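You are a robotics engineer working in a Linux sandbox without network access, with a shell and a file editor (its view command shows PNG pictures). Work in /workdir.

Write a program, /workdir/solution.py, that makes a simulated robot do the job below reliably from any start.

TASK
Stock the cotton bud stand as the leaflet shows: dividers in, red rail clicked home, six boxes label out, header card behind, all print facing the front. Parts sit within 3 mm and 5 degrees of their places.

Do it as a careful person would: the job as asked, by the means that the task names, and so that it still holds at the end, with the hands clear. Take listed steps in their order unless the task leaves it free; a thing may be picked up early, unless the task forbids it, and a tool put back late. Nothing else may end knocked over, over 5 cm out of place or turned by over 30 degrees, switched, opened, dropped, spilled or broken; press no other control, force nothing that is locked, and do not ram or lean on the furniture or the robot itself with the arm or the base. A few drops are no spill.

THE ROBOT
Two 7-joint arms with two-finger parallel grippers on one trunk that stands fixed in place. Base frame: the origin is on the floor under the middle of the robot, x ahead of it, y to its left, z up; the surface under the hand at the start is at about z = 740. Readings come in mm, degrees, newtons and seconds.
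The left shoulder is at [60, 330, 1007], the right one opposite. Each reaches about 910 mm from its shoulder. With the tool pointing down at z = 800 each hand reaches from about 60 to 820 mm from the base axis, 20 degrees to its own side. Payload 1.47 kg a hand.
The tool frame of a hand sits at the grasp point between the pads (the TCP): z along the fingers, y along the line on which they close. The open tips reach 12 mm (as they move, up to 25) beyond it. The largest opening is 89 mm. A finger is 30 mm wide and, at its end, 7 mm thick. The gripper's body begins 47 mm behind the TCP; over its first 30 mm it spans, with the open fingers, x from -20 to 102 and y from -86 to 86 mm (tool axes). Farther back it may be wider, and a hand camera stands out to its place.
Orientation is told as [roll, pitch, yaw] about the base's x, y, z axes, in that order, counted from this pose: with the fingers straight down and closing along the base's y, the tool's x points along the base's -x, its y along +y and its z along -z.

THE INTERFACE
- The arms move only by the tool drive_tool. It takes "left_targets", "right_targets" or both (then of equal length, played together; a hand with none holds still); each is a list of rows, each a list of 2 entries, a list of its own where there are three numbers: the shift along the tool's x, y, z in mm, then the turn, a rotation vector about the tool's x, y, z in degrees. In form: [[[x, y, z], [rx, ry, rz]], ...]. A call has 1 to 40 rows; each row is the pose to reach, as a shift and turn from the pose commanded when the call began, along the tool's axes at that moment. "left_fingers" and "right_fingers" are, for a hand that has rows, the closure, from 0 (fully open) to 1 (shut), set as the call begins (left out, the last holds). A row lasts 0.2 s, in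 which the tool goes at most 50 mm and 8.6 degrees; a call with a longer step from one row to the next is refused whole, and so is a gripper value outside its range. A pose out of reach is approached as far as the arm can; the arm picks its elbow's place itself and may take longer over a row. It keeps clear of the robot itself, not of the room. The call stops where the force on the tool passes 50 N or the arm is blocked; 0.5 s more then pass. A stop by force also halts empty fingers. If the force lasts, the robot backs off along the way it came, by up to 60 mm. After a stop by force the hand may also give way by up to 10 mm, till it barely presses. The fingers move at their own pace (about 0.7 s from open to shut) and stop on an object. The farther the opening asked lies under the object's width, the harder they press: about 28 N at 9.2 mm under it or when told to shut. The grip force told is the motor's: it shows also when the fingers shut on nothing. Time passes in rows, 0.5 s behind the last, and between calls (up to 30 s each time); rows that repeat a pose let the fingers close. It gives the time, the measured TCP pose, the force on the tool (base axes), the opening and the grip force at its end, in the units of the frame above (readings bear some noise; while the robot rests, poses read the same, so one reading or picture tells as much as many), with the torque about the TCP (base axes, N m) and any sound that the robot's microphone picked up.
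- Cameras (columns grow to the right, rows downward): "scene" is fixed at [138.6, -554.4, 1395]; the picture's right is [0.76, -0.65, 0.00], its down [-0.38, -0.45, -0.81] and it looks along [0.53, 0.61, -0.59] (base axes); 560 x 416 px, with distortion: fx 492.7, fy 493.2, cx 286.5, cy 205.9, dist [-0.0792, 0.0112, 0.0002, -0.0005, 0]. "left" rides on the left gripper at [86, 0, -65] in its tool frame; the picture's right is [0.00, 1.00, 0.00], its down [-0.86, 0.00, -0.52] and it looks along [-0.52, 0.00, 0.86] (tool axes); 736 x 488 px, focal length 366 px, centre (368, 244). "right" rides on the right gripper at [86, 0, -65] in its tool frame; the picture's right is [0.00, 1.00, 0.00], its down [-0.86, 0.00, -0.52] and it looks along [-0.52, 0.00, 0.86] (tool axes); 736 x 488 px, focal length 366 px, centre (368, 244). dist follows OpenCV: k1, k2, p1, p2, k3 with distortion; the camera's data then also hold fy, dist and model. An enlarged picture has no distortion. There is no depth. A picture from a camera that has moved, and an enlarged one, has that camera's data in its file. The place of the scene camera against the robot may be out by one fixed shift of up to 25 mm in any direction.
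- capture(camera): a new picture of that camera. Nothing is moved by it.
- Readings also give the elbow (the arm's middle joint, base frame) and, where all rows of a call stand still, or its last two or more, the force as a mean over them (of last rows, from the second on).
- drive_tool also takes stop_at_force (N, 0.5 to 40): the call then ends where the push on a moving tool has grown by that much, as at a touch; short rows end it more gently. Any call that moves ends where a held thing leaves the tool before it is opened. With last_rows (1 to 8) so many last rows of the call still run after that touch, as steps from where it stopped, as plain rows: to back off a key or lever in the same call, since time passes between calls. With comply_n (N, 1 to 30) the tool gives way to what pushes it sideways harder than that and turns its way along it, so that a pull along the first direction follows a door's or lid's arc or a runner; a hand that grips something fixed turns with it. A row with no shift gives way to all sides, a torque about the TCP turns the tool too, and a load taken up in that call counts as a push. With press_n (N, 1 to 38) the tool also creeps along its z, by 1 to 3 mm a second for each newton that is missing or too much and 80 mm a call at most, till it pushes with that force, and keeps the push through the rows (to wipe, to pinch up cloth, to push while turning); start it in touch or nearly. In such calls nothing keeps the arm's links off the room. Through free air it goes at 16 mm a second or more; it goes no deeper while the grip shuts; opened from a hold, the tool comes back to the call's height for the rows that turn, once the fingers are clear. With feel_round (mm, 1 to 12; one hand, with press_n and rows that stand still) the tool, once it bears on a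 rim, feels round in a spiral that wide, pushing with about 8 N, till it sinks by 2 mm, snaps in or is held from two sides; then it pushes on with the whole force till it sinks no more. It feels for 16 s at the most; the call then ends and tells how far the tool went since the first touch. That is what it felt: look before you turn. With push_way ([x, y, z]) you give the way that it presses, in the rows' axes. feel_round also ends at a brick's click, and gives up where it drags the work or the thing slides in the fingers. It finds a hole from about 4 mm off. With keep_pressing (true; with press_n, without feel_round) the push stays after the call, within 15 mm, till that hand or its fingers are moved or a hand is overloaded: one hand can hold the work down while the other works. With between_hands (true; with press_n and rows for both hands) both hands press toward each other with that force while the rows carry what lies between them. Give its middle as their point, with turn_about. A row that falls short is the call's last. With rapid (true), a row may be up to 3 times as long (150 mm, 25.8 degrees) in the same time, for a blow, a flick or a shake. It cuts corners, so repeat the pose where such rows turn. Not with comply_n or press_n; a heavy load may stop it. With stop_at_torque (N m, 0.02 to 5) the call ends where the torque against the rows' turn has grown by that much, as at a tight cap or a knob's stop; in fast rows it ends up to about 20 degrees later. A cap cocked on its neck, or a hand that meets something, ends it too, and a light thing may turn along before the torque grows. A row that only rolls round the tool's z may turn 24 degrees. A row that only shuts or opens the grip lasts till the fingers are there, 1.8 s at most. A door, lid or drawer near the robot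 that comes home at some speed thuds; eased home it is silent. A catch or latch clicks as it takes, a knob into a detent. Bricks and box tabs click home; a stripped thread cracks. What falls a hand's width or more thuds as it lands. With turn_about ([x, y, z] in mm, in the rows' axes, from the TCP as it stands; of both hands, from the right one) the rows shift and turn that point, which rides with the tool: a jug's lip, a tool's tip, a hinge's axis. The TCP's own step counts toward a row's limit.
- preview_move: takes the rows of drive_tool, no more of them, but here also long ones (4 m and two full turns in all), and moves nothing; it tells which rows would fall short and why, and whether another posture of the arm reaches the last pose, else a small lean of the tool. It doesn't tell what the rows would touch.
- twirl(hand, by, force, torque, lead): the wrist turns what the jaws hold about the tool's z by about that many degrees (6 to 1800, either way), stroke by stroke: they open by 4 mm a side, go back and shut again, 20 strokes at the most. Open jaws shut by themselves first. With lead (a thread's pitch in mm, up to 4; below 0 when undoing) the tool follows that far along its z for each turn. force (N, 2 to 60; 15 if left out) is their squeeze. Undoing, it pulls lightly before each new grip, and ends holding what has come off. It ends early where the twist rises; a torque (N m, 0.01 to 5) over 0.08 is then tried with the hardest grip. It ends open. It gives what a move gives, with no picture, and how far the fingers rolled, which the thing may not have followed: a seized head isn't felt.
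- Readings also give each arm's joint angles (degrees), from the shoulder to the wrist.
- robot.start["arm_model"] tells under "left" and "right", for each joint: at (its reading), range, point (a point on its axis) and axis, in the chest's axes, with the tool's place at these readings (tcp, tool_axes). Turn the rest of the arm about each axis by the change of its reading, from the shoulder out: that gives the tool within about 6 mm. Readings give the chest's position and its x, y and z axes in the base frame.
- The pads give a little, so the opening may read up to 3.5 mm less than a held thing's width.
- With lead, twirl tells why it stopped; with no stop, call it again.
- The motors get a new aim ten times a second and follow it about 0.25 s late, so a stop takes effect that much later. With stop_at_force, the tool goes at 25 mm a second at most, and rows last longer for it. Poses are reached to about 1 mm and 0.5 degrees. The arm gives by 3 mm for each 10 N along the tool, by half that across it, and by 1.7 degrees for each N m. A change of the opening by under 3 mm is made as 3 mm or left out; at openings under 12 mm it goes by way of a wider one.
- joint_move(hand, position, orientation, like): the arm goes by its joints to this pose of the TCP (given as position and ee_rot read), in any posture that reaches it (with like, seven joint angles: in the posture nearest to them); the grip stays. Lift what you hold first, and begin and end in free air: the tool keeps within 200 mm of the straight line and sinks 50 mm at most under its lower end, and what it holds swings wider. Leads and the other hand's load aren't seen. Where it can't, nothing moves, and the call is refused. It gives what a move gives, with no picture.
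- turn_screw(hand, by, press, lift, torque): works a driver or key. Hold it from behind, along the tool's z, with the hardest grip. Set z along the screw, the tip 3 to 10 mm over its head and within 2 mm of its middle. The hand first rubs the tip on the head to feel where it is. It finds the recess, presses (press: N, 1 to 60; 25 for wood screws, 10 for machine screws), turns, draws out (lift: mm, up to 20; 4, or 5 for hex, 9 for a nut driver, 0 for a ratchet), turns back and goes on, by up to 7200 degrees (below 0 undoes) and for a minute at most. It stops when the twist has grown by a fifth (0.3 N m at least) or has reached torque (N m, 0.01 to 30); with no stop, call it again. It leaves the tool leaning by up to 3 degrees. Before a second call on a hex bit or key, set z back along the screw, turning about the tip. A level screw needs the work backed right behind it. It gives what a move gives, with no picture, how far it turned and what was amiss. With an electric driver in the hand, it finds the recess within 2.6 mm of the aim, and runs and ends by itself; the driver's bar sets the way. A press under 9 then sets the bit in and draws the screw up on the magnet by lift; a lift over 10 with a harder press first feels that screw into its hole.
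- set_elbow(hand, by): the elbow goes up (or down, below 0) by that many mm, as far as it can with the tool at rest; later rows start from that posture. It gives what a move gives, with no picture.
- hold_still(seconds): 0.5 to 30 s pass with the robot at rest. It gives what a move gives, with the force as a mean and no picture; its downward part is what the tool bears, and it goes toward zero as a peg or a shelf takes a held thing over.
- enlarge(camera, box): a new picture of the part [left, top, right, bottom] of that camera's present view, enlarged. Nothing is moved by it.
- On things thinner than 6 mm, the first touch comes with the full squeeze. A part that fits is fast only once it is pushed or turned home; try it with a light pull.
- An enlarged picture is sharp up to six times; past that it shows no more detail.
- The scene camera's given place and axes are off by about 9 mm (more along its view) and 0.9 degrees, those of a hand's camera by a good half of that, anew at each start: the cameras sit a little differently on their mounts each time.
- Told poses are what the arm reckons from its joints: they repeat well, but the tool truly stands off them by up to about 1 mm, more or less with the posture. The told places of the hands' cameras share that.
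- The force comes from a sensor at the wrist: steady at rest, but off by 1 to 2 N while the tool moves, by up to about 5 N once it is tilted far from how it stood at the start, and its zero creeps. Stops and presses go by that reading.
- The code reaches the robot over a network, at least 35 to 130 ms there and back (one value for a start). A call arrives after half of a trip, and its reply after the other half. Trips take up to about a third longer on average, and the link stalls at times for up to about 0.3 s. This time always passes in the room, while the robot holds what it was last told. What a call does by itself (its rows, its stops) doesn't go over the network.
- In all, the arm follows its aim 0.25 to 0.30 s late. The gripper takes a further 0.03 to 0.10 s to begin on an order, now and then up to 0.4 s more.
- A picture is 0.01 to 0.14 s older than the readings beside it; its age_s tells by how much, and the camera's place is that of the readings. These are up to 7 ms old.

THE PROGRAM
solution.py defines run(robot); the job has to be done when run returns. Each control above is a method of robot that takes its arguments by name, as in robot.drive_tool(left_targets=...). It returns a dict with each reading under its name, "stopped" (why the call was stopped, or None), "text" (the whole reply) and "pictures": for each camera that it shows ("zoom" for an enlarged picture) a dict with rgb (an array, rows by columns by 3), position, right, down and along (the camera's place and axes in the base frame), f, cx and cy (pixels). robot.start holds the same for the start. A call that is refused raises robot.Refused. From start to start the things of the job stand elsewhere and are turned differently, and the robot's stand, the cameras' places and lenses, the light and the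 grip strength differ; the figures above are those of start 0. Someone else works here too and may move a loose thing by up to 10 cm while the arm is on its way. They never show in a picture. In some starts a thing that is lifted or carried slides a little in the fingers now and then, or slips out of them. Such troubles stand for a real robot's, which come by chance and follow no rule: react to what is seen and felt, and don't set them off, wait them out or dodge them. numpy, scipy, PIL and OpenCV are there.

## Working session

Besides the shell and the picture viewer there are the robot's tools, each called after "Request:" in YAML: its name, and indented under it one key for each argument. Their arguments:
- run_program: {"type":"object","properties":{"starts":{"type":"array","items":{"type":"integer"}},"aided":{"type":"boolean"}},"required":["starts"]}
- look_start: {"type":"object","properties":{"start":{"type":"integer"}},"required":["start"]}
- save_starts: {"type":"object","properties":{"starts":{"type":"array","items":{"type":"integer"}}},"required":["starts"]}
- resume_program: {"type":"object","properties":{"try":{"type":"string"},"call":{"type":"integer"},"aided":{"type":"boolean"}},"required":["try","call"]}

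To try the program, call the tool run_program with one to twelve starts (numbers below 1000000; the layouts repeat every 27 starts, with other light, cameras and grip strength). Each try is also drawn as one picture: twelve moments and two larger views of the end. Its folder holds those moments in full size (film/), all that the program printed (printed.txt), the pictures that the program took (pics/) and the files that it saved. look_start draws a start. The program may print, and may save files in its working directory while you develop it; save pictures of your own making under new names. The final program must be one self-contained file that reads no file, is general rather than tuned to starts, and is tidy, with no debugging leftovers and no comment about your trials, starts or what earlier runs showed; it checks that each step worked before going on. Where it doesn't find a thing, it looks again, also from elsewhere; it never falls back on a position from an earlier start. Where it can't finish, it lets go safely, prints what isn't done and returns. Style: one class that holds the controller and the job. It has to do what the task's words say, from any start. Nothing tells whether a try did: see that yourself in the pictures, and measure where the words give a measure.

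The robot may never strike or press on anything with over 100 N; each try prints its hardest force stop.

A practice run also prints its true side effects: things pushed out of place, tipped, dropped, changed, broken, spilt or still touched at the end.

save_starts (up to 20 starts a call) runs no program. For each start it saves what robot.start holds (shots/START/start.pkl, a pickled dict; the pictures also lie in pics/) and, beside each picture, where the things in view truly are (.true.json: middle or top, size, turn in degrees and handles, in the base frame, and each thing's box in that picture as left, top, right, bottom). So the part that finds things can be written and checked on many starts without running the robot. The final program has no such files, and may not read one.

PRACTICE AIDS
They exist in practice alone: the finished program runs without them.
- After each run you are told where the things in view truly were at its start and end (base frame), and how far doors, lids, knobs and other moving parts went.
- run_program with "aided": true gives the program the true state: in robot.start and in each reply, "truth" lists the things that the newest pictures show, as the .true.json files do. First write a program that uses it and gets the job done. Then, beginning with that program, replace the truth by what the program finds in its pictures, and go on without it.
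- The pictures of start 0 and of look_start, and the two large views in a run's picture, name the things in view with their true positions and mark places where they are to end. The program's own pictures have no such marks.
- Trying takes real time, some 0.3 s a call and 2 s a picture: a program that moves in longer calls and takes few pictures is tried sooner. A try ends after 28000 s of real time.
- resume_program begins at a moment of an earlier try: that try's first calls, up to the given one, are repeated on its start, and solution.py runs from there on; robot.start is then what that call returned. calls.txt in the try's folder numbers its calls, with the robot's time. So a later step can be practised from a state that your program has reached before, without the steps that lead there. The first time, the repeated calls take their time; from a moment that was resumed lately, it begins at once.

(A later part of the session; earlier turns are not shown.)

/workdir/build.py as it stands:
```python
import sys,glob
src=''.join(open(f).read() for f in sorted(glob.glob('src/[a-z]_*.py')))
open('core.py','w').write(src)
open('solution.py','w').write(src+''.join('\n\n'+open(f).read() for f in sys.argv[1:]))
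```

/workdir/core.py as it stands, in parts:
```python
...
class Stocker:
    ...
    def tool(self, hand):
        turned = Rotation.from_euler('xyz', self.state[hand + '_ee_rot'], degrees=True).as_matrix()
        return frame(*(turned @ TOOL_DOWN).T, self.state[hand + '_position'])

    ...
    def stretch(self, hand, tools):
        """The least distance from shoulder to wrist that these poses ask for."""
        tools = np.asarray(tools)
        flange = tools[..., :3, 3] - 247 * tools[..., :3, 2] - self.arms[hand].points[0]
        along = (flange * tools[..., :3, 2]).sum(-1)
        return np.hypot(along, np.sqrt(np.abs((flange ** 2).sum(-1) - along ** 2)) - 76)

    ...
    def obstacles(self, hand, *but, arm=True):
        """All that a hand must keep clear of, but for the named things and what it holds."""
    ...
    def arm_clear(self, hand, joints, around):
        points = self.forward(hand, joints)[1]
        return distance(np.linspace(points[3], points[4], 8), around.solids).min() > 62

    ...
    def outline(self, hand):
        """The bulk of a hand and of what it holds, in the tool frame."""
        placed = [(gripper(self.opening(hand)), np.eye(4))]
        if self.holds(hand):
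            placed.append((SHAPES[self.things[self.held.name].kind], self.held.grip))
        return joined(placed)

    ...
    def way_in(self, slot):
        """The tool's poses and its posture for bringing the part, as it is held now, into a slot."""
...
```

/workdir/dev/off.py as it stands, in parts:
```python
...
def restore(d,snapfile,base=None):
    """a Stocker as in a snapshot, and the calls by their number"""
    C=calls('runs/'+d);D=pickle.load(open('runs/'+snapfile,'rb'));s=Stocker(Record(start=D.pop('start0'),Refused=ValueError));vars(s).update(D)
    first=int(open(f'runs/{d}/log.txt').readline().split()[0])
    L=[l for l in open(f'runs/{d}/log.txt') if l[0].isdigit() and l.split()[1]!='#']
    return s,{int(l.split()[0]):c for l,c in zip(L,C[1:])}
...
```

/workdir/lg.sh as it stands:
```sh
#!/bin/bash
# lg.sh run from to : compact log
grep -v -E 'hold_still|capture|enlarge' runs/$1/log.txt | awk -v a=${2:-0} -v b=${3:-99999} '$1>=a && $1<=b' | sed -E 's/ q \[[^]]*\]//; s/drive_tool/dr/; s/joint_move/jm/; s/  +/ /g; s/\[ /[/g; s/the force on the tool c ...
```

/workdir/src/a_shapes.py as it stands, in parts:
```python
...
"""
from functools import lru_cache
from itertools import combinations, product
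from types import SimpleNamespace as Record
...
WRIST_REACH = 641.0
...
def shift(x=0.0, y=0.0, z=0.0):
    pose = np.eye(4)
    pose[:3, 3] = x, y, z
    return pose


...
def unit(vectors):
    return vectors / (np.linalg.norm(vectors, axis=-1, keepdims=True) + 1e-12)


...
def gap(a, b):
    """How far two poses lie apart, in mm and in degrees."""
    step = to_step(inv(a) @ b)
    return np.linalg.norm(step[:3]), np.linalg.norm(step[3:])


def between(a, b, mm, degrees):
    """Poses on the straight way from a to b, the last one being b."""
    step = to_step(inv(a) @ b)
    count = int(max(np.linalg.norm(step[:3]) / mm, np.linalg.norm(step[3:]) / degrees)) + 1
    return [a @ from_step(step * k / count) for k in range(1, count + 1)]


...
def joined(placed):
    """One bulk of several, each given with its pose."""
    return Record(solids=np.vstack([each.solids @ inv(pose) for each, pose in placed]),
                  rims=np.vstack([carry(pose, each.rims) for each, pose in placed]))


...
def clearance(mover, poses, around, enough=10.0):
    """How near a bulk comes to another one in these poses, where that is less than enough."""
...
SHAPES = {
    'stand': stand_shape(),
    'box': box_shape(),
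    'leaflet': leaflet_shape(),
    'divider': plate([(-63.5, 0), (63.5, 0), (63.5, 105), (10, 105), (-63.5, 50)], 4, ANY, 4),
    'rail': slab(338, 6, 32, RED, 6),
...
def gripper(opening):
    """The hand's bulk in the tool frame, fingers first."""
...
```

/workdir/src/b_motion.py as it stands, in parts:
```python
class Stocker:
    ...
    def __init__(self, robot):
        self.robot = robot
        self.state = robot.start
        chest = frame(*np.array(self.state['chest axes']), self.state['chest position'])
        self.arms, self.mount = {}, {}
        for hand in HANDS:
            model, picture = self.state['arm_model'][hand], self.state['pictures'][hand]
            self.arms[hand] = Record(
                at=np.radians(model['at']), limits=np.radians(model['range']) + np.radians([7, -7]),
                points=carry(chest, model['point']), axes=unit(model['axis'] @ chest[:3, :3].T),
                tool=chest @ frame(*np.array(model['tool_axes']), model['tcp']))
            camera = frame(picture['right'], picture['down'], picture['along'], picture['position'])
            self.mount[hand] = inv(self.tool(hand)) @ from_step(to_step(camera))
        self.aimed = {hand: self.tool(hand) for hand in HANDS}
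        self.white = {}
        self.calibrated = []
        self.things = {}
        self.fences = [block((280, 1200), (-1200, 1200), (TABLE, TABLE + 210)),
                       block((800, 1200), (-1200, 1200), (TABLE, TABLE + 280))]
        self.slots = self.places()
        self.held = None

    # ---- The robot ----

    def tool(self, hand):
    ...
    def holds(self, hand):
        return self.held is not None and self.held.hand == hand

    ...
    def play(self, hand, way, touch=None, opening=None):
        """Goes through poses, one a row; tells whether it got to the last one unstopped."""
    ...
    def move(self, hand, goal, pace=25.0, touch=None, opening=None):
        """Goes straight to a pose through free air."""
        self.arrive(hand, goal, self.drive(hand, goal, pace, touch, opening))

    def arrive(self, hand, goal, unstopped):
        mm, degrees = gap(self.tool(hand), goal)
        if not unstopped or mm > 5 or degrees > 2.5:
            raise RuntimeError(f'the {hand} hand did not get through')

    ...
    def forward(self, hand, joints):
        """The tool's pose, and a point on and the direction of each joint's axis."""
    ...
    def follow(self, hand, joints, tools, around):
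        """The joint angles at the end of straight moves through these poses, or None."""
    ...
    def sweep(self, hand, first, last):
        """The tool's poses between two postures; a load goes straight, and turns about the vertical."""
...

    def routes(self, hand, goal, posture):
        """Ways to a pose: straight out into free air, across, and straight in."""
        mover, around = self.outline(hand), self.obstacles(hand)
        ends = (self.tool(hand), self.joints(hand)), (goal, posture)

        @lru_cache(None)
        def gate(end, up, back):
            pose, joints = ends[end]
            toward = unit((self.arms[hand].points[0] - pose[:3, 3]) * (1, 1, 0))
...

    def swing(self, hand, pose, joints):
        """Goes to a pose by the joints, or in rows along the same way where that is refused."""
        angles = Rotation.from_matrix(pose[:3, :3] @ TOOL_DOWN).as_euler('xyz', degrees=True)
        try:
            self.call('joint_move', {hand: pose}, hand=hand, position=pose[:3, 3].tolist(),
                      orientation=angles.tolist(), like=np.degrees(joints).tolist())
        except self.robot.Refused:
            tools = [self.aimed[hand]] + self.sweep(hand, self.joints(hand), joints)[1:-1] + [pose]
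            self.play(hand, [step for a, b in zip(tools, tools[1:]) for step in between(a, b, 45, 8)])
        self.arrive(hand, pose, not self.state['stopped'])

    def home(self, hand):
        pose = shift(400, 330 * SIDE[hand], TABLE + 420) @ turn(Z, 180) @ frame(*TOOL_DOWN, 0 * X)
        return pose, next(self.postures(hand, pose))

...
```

```bash
cd /workdir && ./lg.sh 027_start0 309 335 | grep '#' | cut -c1-220;  ./lg.sh 027_start0 336 | cut -c1-200
```

```text
310 # plan box 3 right 4.47 26 [51.83 0. 51.22 -169.14 -0. 61.56] 0.0
317 # close look [box 3 [814.1 -159.3 740. ] [0. -0. -120.6] s=0.63 n=60]
327 # stand 0 [stand [636.3 110. 739.8] [-0. 0. -92.7] s=0.77 n=456] [-0.5 0.53 1.15 0.05 -0.01 0.13]
327 # measured [stand [636.3 109.9 739.8] [-0. 0. -92.7] s=0.77 n=458] [box 3 [586.7 -2.8 858.3] [-0. -0.4 -92.7] s=0.89 n=216] [1.14 -0.05 0.15 -0.03 -0.43 -0.11]
333 # stopped 0.95 [-0.24 0.06 1.16 -0.02 0.23 -0.03]
338 # stand 0 [stand [636.3 109.7 739.7] [-0. 0. -92.7] s=0.88 n=294] [-0.72 0.42 1.26 0.05 -0.01 0.16]
338 # check [box 3 [587.4 -4. 757.7] [0.2 0.1 -92.4] s=0.91 n=201] [0.8 0.18 0.1 0.21 0.01 0.28] 0.82 0.35
338 # plan card left 2.23 42 [-3.6 0. 172.83 178.46 0. 23.49] 0
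339 dr right t 651.0 [556.1, -93.2, 869.3] [0.0, -40.6, 87.3] F [0.1, -0.3, 0.3] w 53.0 0.0 
340 jm right t 653.4 [475.3, -130.2, 1075.1] [10.8, -24.8, 43.0] F [0.5, -0.3, 0.1] w 53.0 0.1 
341 dr right t 655.0 [475.5, -130.3, 1075.1] [10.8, -24.8, 43.0] F [0.7, -0.1, 0.0] w 88.7 0.0 
342 dr left t 656.7 [483.9, 366.1, 1081.5] [-20.0, -22.8, -32.1] F [0.0, -0.1, 0.5] w 23.5 0.1 
343 jm left t 659.3 [587.8, 446.5, 1046.8] [26.2, -8.8, -118.3] F [-0.1, -0.2, 0.5] w 23.5 0.1 
344 jm left t 661.9 [670.7, 534.2, 1006.7] [0.2, 30.4, 162.7] F [0.0, -0.3, 0.7] w 23.5 0.0 
345 dr left t 663.0 [669.7, 533.7, 992.1] [0.3, 30.4, 162.8] F [0.0, -0.1, 0.9] w 23.5 0.1 
347 # close look [card [746.7 509.6 771.9] [-0.6 -15.4 -17.2] s=0.94 n=114] [card rest [636.5 523. 740.1] [0. 0. -17.2] s=0.91 n=53]
348 dr left t 665.5 [668.6, 533.8, 992.6] [0.3, 30.4, 162.8] F [0.0, -0.1, 0.5] w 23.5 0.1 
349 dr left t 669.3 [699.9, 523.7, 937.9] [0.3, 30.4, 162.8] F [0.1, -0.1, 0.6] w 23.5 0.1 
350 dr left t 671.0 [699.4, 524.2, 937.8] [-0.3, 30.4, 162.4] F [0.5, 0.6, 0.5] w 4.1 25.5 
351 dr left t 673.1 [699.8, 524.3, 970.5] [0.0, 30.4, 162.7] F [0.0, -0.1, 0.1] w 4.1 26.0 
352 dr left t 674.6 [699.8, 524.4, 985.6] [0.0, 30.4, 162.7] F [0.0, -0.1, 0.1] w 4.1 26.2 
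353 dr left t 679.3 [399.6, 330.4, 1160.3] [0.1, 0.2, -179.9] F [0.2, 0.0, 0.0] w 4.1 25.3 
353 # Traceback (most recent call last):
```

View /workdir/runs/027_start0/film.png

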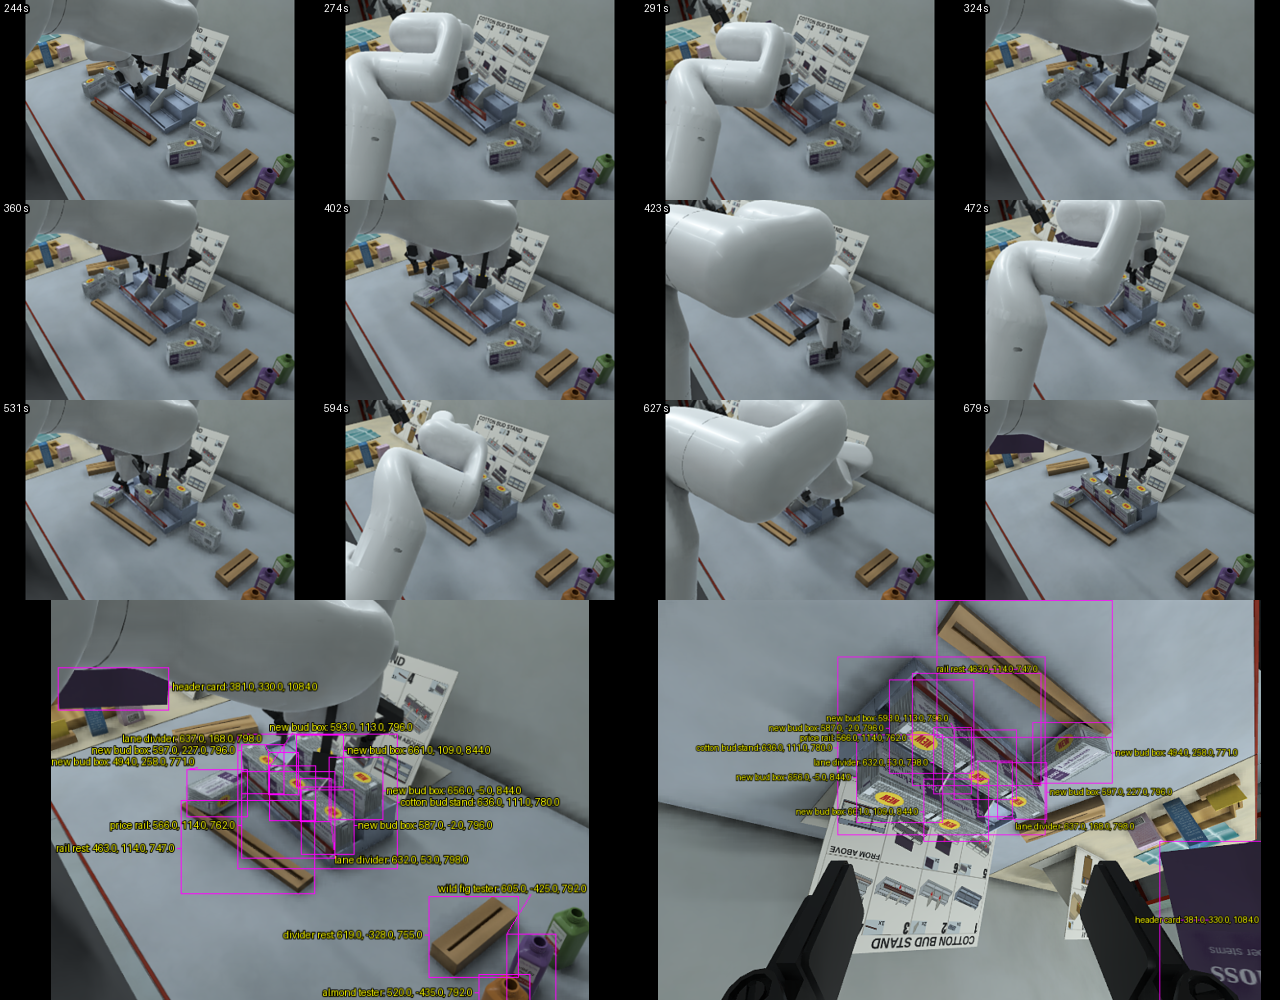

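```bash
cd /workdir && cat > t4.py <<'E'
from dev.off import *
s,K=restore('027_start0','027_start0/snap353.pkl')
s.state=K[353][2];hand='left'
p=s.way_in(s.slots[9]);print(np.degrees(p.posture),[s.stretch(hand,t).round() for t in p.tools])
mover,around=s.outline(hand),s.obstacles(hand)
goal=p.tools[0]
for up in (0,15,30,55,80,110): print(up,[(round(float(clearance(mover,[v],around,30)),1),int(s.stretch(hand,v))) for back in (0,30,70,140,220) for v in [shift(*(up*Z+back*unit((s.arms[hand].points[0]-goal[:3,3])*(1,1,0))))@goal]])
for n,t in s.things.items():
    if n!='card': print(n, round(float(clearance(mover,[goal],joined([(SHAPES[t.kind],t.pose)]),60)),1),end='; ')
print(clearance(mover,[goal],joined([(gripper(88),s.tool('right'))]),100), s.arm_clear(hand,p.posture,around))
E
python t4.py
```

```text
[ 12.68  45.78   0.    46.02  16.74  85.39 -80.97] [np.float64(635.0), np.float64(627.0), np.float64(625.0), np.float64(625.0), np.float64(626.0), np.float64(622.0), np.float64(638.0)]
0 [(7.4, 635), (-6.2, 607), (-2.9, 571), (-2.8, 508), (30.0, 439)]
15 [(7.4, 641), (-6.2, 613), (-2.9, 577), (11.9, 515), (30.0, 447)]
30 [(12.0, 646), (-6.2, 619), (-2.9, 584), (26.5, 522), (30.0, 456)]
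55 [(22.3, 657), (4.0, 630), (3.6, 595), (30.0, 535), (30.0, 471)]
80 [(28.3, 668), (28.2, 642), (27.8, 608), (30.0, 549), (30.0, 486)]
110 [(30.0, 683), (30.0, 657), (30.0, 623), (30.0, 567), (30.0, 506)]
stand 19.5; leaflet 60.0; box 1 22.5; box 2 22.3; box 3 60.0; box 4 60.0; box 5 60.0; box 6 22.8; rail rest 60.0; rail 60.0; card rest 60.0; divider rest 60.0; right divider 7.4; left divider 7.4; 100 True
```

```bash
cd /workdir && python - <<'E'
p='src/b_motion.py';s=open(p).read()
a=s.index("    def routes(");b=s.index("    def swing(")
s=s[:a]+'''    def exits(self, hand, pose, mover, around):
        """Ways from a pose out into free air that need no turning, the cheapest first."""
        along = unit(np.cross(pose[:3, 1], Z) + 1e-3 * pose[:3, 2] * (1, 1, 0))
        axes = np.array([30 * along, 30 * np.cross(Z, along), 16 * Z])
        least = min(clearance(mover, [pose], around) - 1.5, 8)
        queue, done, ends = [(0.0, 0, (0, 0, 0), [pose, pose])], set(), []
        while queue and queue[0][0] < 420:
            cost, _, cell, way = heapq.heappop(queue)
            if cell in done or cost and self.stretch(hand, way[-1]) > WRIST_REACH:
                continue
            room = clearance(mover, between(*way[-2:], 12, 5), around, 20)
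            if room < least:
                continue
            done.add(cell)
            end = way[-1][:3, 3]
            if (all(np.linalg.norm(end - other) > 12 + cost / 4 for other in ends)
                    and clearance(mover, way[-1:], around, 20) >= 20):
                ends.append(end)
                yield Record(cost=cost, way=way, least=least, end=end, joints=None, tried=False)
            for step in product((0, 1, -1), (0, 1, -1), (0, 1, 2)):
                onward = tuple(np.add(cell, step))
                if onward not in done:
                    price = np.linalg.norm(step @ axes) * (1 + (20 - room) / 25)
                    heapq.heappush(queue, (cost + price, next(self.tickets), onward, way + [shift(*onward @ axes) @ pose]))

    def open_up(self, hand, exit_, joints, mover, around):
        """Straightens a way out, and tells whether the arm can follow it."""
        if not exit_.tried:
            way, rest = exit_.way[:1], exit_.way[2:]
            while rest:
                far = next(k for k in range(len(rest) - 1, -1, -1) if k == 0 or clearance(
                    mover, between(way[-1], rest[k], 12, 5), around) >= exit_.least)
                way, rest = way + [rest[far]], rest[far + 1:]
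            exit_.way, exit_.joints, exit_.tried = way, self.follow(hand, joints, way, around), True
        return exit_.joints is not None

    def route(self, hand, goal, posture):
        """A way to a pose: out into free air, across, and in again; or None."""
        mover, around = self.outline(hand), self.obstacles(hand)
        sources = [self.exits(hand, pose, mover, around) for pose in (self.tool(hand), goal)]
        outs, ins, refused = [], [], set()
        for count in (1, 5, 15, 45):
            for known, source in zip((outs, ins), sources):
                known += islice(source, count - len(known))
            pairs = sorted(product(outs, ins), key=lambda pair: (
                pair[0].cost + pair[1].cost + 0.7 * np.linalg.norm(pair[0].end - pair[1].end)))
            for out, into in pairs:
                if ((id(out), id(into)) in refused or not self.open_up(hand, out, self.joints(hand), mover, around)
                        or not self.open_up(hand, into, posture, mover, around)):
                    continue
                refused.add((id(out), id(into)))
                tools = self.sweep(hand, out.joints, into.joints)
                order = np.argsort((np.arange(len(tools)) + 2) % 5, kind='stable')
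                if any(clearance(mover, [tools[i]], around, 17) < 17 for i in order):
                    continue
                if (self.follow(hand, out.joints, tools, around) is not None if self.holds(hand) else all(
                        self.arm_clear(hand, joints, around) for joints in np.linspace(out.joints, into.joints, 12))):
                    return Record(out=out, into=into, tools=tools)
        return None

    def travel(self, hand, goal, posture):
        """Takes a hand and its load to a pose, by way of its home where there is no direct route."""
        if max(gap(self.tool(hand), goal)) < 2:
            return
        route = self.route(hand, goal, posture)
        if route is None:
            self.pass_along(hand, self.route(hand, *self.home(hand)))
            route = self.route(hand, goal, posture)
        self.pass_along(hand, route)

    def pass_along(self, hand, route):
        if route is None:
            raise RuntimeError(f'the {hand} hand has no free route')
        for pose in route.out.way[1:]:
            self.move(hand, pose, pace=12)
        first, last, end = route.out.joints, route.into.joints, route.into.way[-1]
        if self.holds(hand):
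            self.arrive(hand, end, self.play(hand, route.tools[1:-1] + [end]))
        else:
            turns = np.abs(last - first) * (1, 1, 1, 1, 1, 1, 0.4)
            for joints in np.linspace(first, last, int(turns.max()) + 2)[1:]:
                self.swing(hand, end if np.allclose(joints, last) else self.forward(hand, joints)[0], joints)
        for pose in route.into.way[-2::-1]:
            self.move(hand, pose, pace=12)

'''+s[b:]
s=s.replace("        self.held = None\n\n    # ---- The robot","        self.held = None\n        self.tickets = count()\n\n    # ---- The robot")
s=s.replace("for count in (1, 5, 15, 45):","for number in (1, 5, 15, 45):").replace("islice(source, count - len(known))","islice(source, number - len(known))")
s=s.replace(", next(self.tickets), onward,",", onward, cell,").replace("\n        self.tickets = count()","")
s=s.replace("[(0.0, 0, (0, 0, 0), [pose, pose])]","[(0.0, (0, 0, 0), None, [pose, pose])]").replace("cost, _, cell, way = heapq","cost, cell, _, way = heapq")
open(p,'w').write(s)
p='src/a_shapes.py';s=open(p).read()
s=s.replace("from functools import lru_cache\nfrom itertools import combinations, product","import heapq\nfrom functools import lru_cache\nfrom itertools import combinations, islice, product")
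open(p,'w').write(s)
E
python build.py; cat > t4.py <<'E'
from dev.off import *
s,K=restore('027_start0','027_start0/snap353.pkl')
s.state=K[351][2];hand='left'
p=s.way_in(s.slots[9]);t=time.time()
r=s.route(hand,p.tools[0],p.posture);print(time.time()-t)
print([w[:3,3] for w in r.out.way],[w[:3,3] for w in r.into.way[::-1]],len(r.tools))
E
python t4.py
```

```text
0.5590016841888428
[array([699.8, 524.3, 970.5]), array([699.8, 524.3, 986.5])] [array([ 627.87,  327.33, 1119.74]), array([ 684.99,  264.58, 1087.74]), array([ 713.55,  233.21, 1039.74]), array([ 707.91,  113.34, 1007.74])] 16
```

```bash
cd /workdir; wc -l src/*.py dev/*.py build.py; cat src/a_shapes.py
```

```text
  329 src/a_shapes.py
  322 src/b_motion.py
  199 src/c_vision.py
  175 src/d_finding.py
  123 src/e_planning.py
  247 src/f_job.py
   81 dev/base.py
   18 dev/collect.py
   29 dev/edge.py
   12 dev/exp.py
   14 dev/exp1.py
   68 dev/fitstand.py
   20 dev/kin.py
   14 dev/mont.py
   41 dev/off.py
   32 dev/rec.py
    8 dev/rect.py
   26 dev/try1.py
   21 dev/world.py
    4 build.py
 1783 total
"""Stocks the cotton bud stand: dividers, price rail, six boxes, header card.

Things are found by fitting models of their edges to the hand cameras' pictures; the stand serves
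to calibrate those cameras. Grasps and paths are planned against a model of everything in view.
While one hand puts a part in, the other one watches it from the side.

Poses are 4 x 4 matrices in mm. A thing's own frame lies in the middle of its underside, with x
along its length, y toward its back and z up.
"""
import heapq
from functools import lru_cache
from itertools import combinations, islice, product
from types import SimpleNamespace as Record

import cv2
import numpy as np
from scipy import ndimage
from scipy.spatial import ConvexHull
from scipy.spatial.transform import Rotation

X, Y, Z = np.eye(3)
HANDS = ('left', 'right')
OTHER = {'left': 'right', 'right': 'left'}
SIDE = {'left': 1, 'right': -1}
TABLE = 740.0
TOOL_DOWN = np.diag([-1.0, 1.0, -1.0])
FULL_OPENING = 88.7
WRIST_REACH = 641.0

# Heights and ledges in the stand's frame.
LOW_FLOOR, HIGH_FLOOR, RIB = 18.0, 66.0, 6.0
DIVIDER_SEAT, RAIL_SEAT, CARD_SEAT = 6.0, 6.0, 46.0
LANE = 115.0
GROOVE_Y, CARD_Y = -70.3, 71.3
REST_SLOT = 20.0
LIFT = {'divider': 32, 'rail': 20, 'box': 14, 'card': 32}

# Ways in which the colour falls across an edge, from its inside to its outside.
GREY = np.array([1, 1, 1]) / 3
DARK = -GREY
YELLOW = np.array([0.4, 0.4, -0.8])
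RED = np.array([1.0, -1.0, 0.0])
WOOD = np.array([0.9, 0.0, -0.9])
ANY = np.zeros(3)


def shift(x=0.0, y=0.0, z=0.0):
    pose = np.eye(4)
    pose[:3, 3] = x, y, z
    return pose


def turn(axis, degrees, about=(0.0, 0.0, 0.0)):
    pose = np.eye(4)
    pose[:3, :3] = cv2.Rodrigues(np.radians(degrees) * np.asarray(axis, float))[0]
    pose[:3, 3] = about - pose[:3, :3] @ about
    return pose


def frame(x_axis, y_axis, z_axis, origin):
    return np.vstack([np.column_stack([x_axis, y_axis, z_axis, origin]), [0, 0, 0, 1]])


def inv(pose):
    return np.linalg.inv(pose)


def carry(pose, points):
    return np.asarray(points) @ pose[:3, :3].T + pose[:3, 3]


def unit(vectors):
    return vectors / (np.linalg.norm(vectors, axis=-1, keepdims=True) + 1e-12)


def to_step(pose):
    """A pose as six numbers: its shift and its rotation vector in degrees."""
    return np.r_[pose[:3, 3], Rotation.from_matrix(pose[:3, :3]).as_rotvec(degrees=True)]


def from_step(step):
    return shift(*step[:3]) @ turn(step[3:], 1.0)


def gap(a, b):
    """How far two poses lie apart, in mm and in degrees."""
    step = to_step(inv(a) @ b)
    return np.linalg.norm(step[:3]), np.linalg.norm(step[3:])


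def between(a, b, mm, degrees):
    """Poses on the straight way from a to b, the last one being b."""
    step = to_step(inv(a) @ b)
    count = int(max(np.linalg.norm(step[:3]) / mm, np.linalg.norm(step[3:]) / degrees)) + 1
    return [a @ from_step(step * k / count) for k in range(1, count + 1)]


def levelled(pose):
    """The nearest pose that stands upright on the table."""
    return shift(*pose[:2, 3], TABLE) @ turn(Z, np.degrees(np.arctan2(pose[1, 0], pose[0, 0])))


def upright(pose):
    """The pose of a plate that no longer leans to either face."""
    return pose @ turn(X, -np.degrees(np.arctan2(pose[2, 1], pose[2, 2])))


def block(xs, ys, zs):
    return np.array(list(product(xs, ys, zs)), float)


def grid(span, step):
    steps = np.arange(-round(span / step), round(span / step) + 1) * step
    return np.array(list(product(steps, steps)), float)


def bulk(bodies, spacing):
    """Convex bodies, given by their corners, as eight planes each and as points along their edges."""
    solids, rims = [], []
    for corners in bodies:
        planes = ConvexHull(corners).equations
        planes = planes[np.unique(planes.round(3) + 0.0, axis=0, return_index=True)[1]]
        solids.append(np.resize(planes, (8, 4)))
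        on = np.abs(corners @ planes[:, :3].T + planes[:, 3]) < 1e-3
        for (a, on_a), (b, on_b) in combinations(zip(corners, on), 2):
            if (on_a & on_b).sum() > 1:
                rims.append(np.linspace(a, b, int(np.linalg.norm(b - a) / spacing) + 2))
    return Record(solids=np.array(solids), rims=np.unique(np.vstack(rims).round(2), axis=0))


def joined(placed):
    """One bulk of several, each given with its pose."""
    return Record(solids=np.vstack([each.solids @ inv(pose) for each, pose in placed]),
                  rims=np.vstack([carry(pose, each.rims) for each, pose in placed]))


def distance(points, solids):
    """How far each point at least lies from the nearest solid; below zero inside it."""
    planes = solids.transpose(2, 1, 0).reshape(4, -1).astype(np.float32)
    heights = points.reshape(-1, 3).astype(np.float32) @ planes[:3] + planes[3]
    return heights.reshape(len(heights), 8, -1).max(1).min(1).reshape(points.shape[:-1])


def clearance(mover, poses, around, enough=10.0):
    """How near a bulk comes to another one in these poses, where that is less than enough."""
    placed = np.vstack([carry(pose, mover.rims) for pose in poses])
    low, high = placed.min(0) - enough, placed.max(0) + enough
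    normals = around.solids[..., :3]
    apart = (normals @ (low + high) - np.abs(normals) @ (high - low)) / 2 + around.solids[..., 3]
    solids = around.solids[apart.max(1) < 0]
    rims = around.rims[((around.rims > low) & (around.rims < high)).all(1)]
    least = min(distance(placed, solids).min(), enough) if len(solids) else enough
    if len(rims) and least > 0:
        least = min(least, distance(np.vstack([carry(inv(pose), rims) for pose in poses]), mover.solids).min())
    return least


def hidden(points, eye, solids):
    """Which points a solid hides from the eye."""
    start = np.einsum('spk,nk->nsp', solids[..., :3], points, optimize=True) + solids[..., 3] + 0.3
    rate = solids[..., :3] @ eye + solids[..., 3] + 0.3 - start
    crossing = -start / np.where(np.abs(rate) < 1e-9, 1e-9, rate)
    enters = np.where(rate < 0, crossing, 0).max(2)
    leaves = np.where(rate < 0, 1, crossing).min(2)
    return (np.maximum(enters, 0) < np.minimum(leaves, 1)).any(1)


def edge(a, b, outward, colour=GREY, sides=(ANY, ANY), ridge=False):
    return Record(a=np.array(a, float), b=np.array(b, float), outward=outward, colour=colour,
                  sides=sides, ridge=ridge)


def shape(bodies, edges, spacing, **more):
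    """A kind of thing: its convex bodies, and points along the edges that a picture shows."""
    owners, points = [], []
    for line in edges:
        count = max(1, round(np.linalg.norm(line.b - line.a) / spacing))
        owners += [line] * count
        points += [line.a + (line.b - line.a) * (k + 0.5) / count for k in range(count)]
    columns = {name: np.array([getattr(line, name) for line in owners])
               for name in ('outward', 'colour', 'sides', 'ridge')}
    return Record(corners=bodies[0], points=np.array(points), **vars(bulk(bodies, 6)),
                  along=unit(np.array([e.b - e.a for e in owners])), **columns, **more)


def plate(outline, thickness, colour, spacing, **more):
    """A shape that has this outline in x and z, given counterclockwise, all through its y."""
    ring = np.array([[x, 0, z] for x, z in outline], float)
    normals = unit(np.cross(Y, np.roll(ring, -1, 0) - ring))
    half, edges = Y * thickness / 2, []
    for a, b, normal, before in zip(ring, np.roll(ring, -1, 0), normals, np.roll(normals, 1, 0)):
        edges.append(edge(a - half, a + half, normal + before, colour, (normal, before)))
        for s in (1, -1):
            edges.append(edge(a + s * half, b + s * half, normal + s * Y, colour, (normal, s * Y)))
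    return shape([np.vstack([ring - half, ring + half])], edges, spacing, thickness=thickness, **more)


def slab(length, thickness, height, colour, spacing, **more):
    outline = [(-length / 2, 0), (length / 2, 0), (length / 2, height), (-length / 2, height)]
    return plate(outline, thickness, colour, spacing, **more)


def stand_shape():
    low, high = LOW_FLOOR, HIGH_FLOOR
    bodies = [block((-174.5, 174.5), (-80.5, 80.5), (0, low)),
              block((-174.5, 174.5), (-1.4, 80.5), (0, high))]
    edges = [edge((-169, -73.9, low), (169, -73.9, low), Y),
             edge((-169, -80.5, low), (169, -80.5, low), -Y),
             edge((-99, 69.1, high), (99, 69.1, high), Y),
             edge((-99, 73.55, high), (99, 73.55, high), -Y),
             edge((-169, 80.5, high), (169, 80.5, high), Y)]
    for s in (1, -1):
        for x, outward in ((55.0 * s, s * X), (60.05 * s, -s * X)):
            edges += [edge((x, -65, low), (x, -22, low), outward),
                      edge((x, -1.4, low + 3), (x, -1.4, high - 3), outward),
                      edge((x, 3, high), (x, 47, high), outward),
                      edge((x, 53, high), (x, 61, high), outward)]
        edges += [edge((56.5 * s, 62.3, high), (58.5 * s, 62.3, high), -Y),
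                  edge((100.5 * s, 70.5, high), (100.5 * s, 72.2, high), -s * X)]
        for front, back, top in ((-80.5, -1.4, low + 14), (-1.4, 80.5, high + 14)):
            bodies.append(block((170.7 * s, 174.5 * s), (front, back), (0, top)))
            for x, outward in ((174.5 * s, s * X), (170.7 * s, -s * X)):
                edges.append(edge((x, front + 1, top), (x, back - 2, top), outward))
    for lane in (-LANE, 0, LANE):
        edges.append(edge((lane - 53, -66.65, low), (lane + 53, -66.65, low), -Y))
        for y, top in ((-18.75, low + RIB), (-0.15, high + RIB), (49.9, high + RIB)):
            for s in (1, -1):
                edges.append(edge((lane - 45, y + 1.3 * s, top), (lane + 45, y + 1.3 * s, top), s * Y))
    for y, top in ((-18.75, low + RIB), (-0.15, high + RIB), (49.9, high + RIB)):
        bodies.append(block((-170, 170), (y - 1.2, y + 1.2), (0, top)))
    return shape(bodies, edges, 6)


def box_shape():
    """A box is clear; it is known by its lid's rim, sticker and tabs, and by its labels."""
    top, edges = 76.0, []
    for s in (1, -1):
        edges += [edge((-50, 21 * s, top), (50, 21 * s, top), s * Y, ridge=True),
                  edge((45 * s, -6, top), (45 * s, 6, top), -s * X),
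                  edge((53.5 * s, -6, 66.5), (53.5 * s, 6, 66.5), Z, DARK, ridge=True),
                  edge((53.5 * s, -6, 57.5), (53.5 * s, 6, 57.5), -Z),
                  edge((53.5 * s, -19, 0), (53.5 * s, 19, 0), s * X - Z, ANY)]
        for t in (1, -1):
            edges += [edge((53 * s, 9 * t, top), (53 * s, 19 * t, top), s * X, ridge=True),
                      edge((46 * s, 7 * t, top), (51 * s, 7 * t, top), t * Y),
                      edge((53.3 * s, 21.3 * t, 20), (53.3 * s, 21.3 * t, 62), s * X + t * Y, ANY, (s * X, t * Y))]
    for y, left, right, low, high in ((-21.5, -52, -24, 15, 63.5), (21.5, -43.6, -12.3, 29.4, 46.3)):
        edges += [edge((left + 2, y, z), (right - 2, y, z), way * Z, DARK) for z, way in ((low, -1), (high, 1))]
        edges += [edge((x, y, low + 2), (x, y, high - 2), way * X, DARK) for x, way in ((left, -1), (right, 1))]
    angles = np.linspace(0, 2 * np.pi, 41)
    oval = np.column_stack([20 + 20.05 * np.cos(angles), 13.05 * np.sin(angles), 0 * angles + top])
    edges += [edge(a, b, unit(np.cross(b - a, Z)), YELLOW) for a, b in zip(oval, oval[1:])]
    return shape([block((-53.5, 53.5), (-21.5, 21.5), (0, top))], edges, 3.5, thickness=43.0)


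def leaflet_shape():
    corners = np.array([(-210, -96.5, 0), (210, -96.5, 0), (210, 38, 265), (-210, 38, 265)], float)
    edges = [edge(a, b, unit(a + b - 2 * corners.mean(0)))
             for a, b in zip(corners, np.roll(corners, -1, 0))]
    return shape([np.vstack([corners, corners[:2] * (1, -1, 1)])], edges, 12)


SHAPES = {
    'stand': stand_shape(),
    'box': box_shape(),
    'leaflet': leaflet_shape(),
    'divider': plate([(-63.5, 0), (63.5, 0), (63.5, 105), (10, 105), (-63.5, 50)], 4, ANY, 4),
    'rail': slab(338, 6, 32, RED, 6),
    'card': slab(200, 4, 190, DARK, 7),
    'divider rest': slab(150, 50, 30, WOOD, 6),
    'rail rest': slab(360, 40, 14, WOOD, 10),
    'card rest': slab(220, 75, 30, WOOD, 8),
}
FOREARM = bulk([block((-55, 405), (-55, 55), (-55, 55))], 25)


def fingertip(opening):
    """How far the tips reach beyond the TCP."""
    return np.sqrt(55.0 ** 2 - (opening / 2 - 8.5) ** 2) - 30


@lru_cache(None)
def gripper(opening):
    """The hand's bulk in the tool frame, fingers first."""
    pad, tip = opening / 2, fingertip(opening)
    swing = np.arcsin((pad - 8.5) / 55) + np.radians(26.5)
    knuckle = 35 + 56 * np.sin(swing), 56 * np.cos(swing) - 91
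    fingers = []
    for half, profile in (
            (15, [(pad, tip), (pad + 7, tip), (pad + 7, tip - 10), (pad, tip - 10)]),
            (15, [(pad, tip - 10), (pad + 14, tip - 10), (pad + 14, tip - 42), (pad, tip - 42)]),
            (15, [(pad, tip - 42), (pad + 14, tip - 42), (pad + 33, tip - 57), (pad + 33, tip - 66),
                  (pad, tip - 66)]),
            (7, [(pad + 33, tip - 57), knuckle, (50, -95), (pad, tip - 66)])):
        for s in (1, -1):
            fingers.append(np.array([(x, y * s, z) for x in (-half, half) for y, z in profile]))
    body = [np.vstack([block((-22, 22), (-52, 52), [-47]), block((-38, 38), (-52, 52), (-95, -160))]),
            np.vstack([block((70, 110), (-15, 15), (-58, -102)), block([35], (-15, 15), (-112, -138))]),
            block((-58, -35), (-25, 25), (-82, -122)),
            block((-42, 42), (-42, 42), (-160, -280))]
    return bulk(fingers + body, 16)


@lru_cache(None)
def grasps(kind):
    """Ways to pinch a part by its faces: the tool's pose in the part's frame, and a cost."""
    model = SHAPES[kind]
    middle = model.rims.mean(0) * (1, 0, 1)
    size = np.ptp(model.corners, axis=0).max()
    pad = block(np.arange(-13.5, 14, 3), [0], np.arange(-37.5, -2, 2))
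    found = []
    for tilt in (0, 8, 15, 22, 30, 40, 50, 60, 65, 70, 75, 80, 90):
        for s in (1, -1)[:1 + (tilt > 0)]:
            axes = turn(Y, -s * tilt) @ frame(*TOOL_DOWN, middle * 0)
            for across in np.arange(-12, 13) * size / 24:
                ray = middle + across * axes[:3, 0] + np.outer(np.arange(-220, 220, 0.5), axes[:3, 2])
                inside = ray[distance(ray, model.solids) <= 0]
                for entry, depth in product(inside[:1], (10, 12, 15, 18, 26, 34, 42)):
                    tips = shift(*entry) @ axes @ shift(z=depth)
                    touched = carry(tips, pad)
                    touched = touched[distance(touched, model.solids) <= 0]
                    if len(touched) < 22:
                        continue
                    lever = abs(touched[:, 0].mean() - middle[0]) / np.sqrt(touched.var(0).sum())
                    cost = tilt / 20 + lever / 4 + 45 / len(touched) + 20 / depth
                    for spin in (0, 180):
                        tool = tips @ shift(z=-fingertip(model.thickness)) @ turn(Z, spin)
                        found.append(Record(tool=tool, depth=depth, cost=cost))
    return found
```

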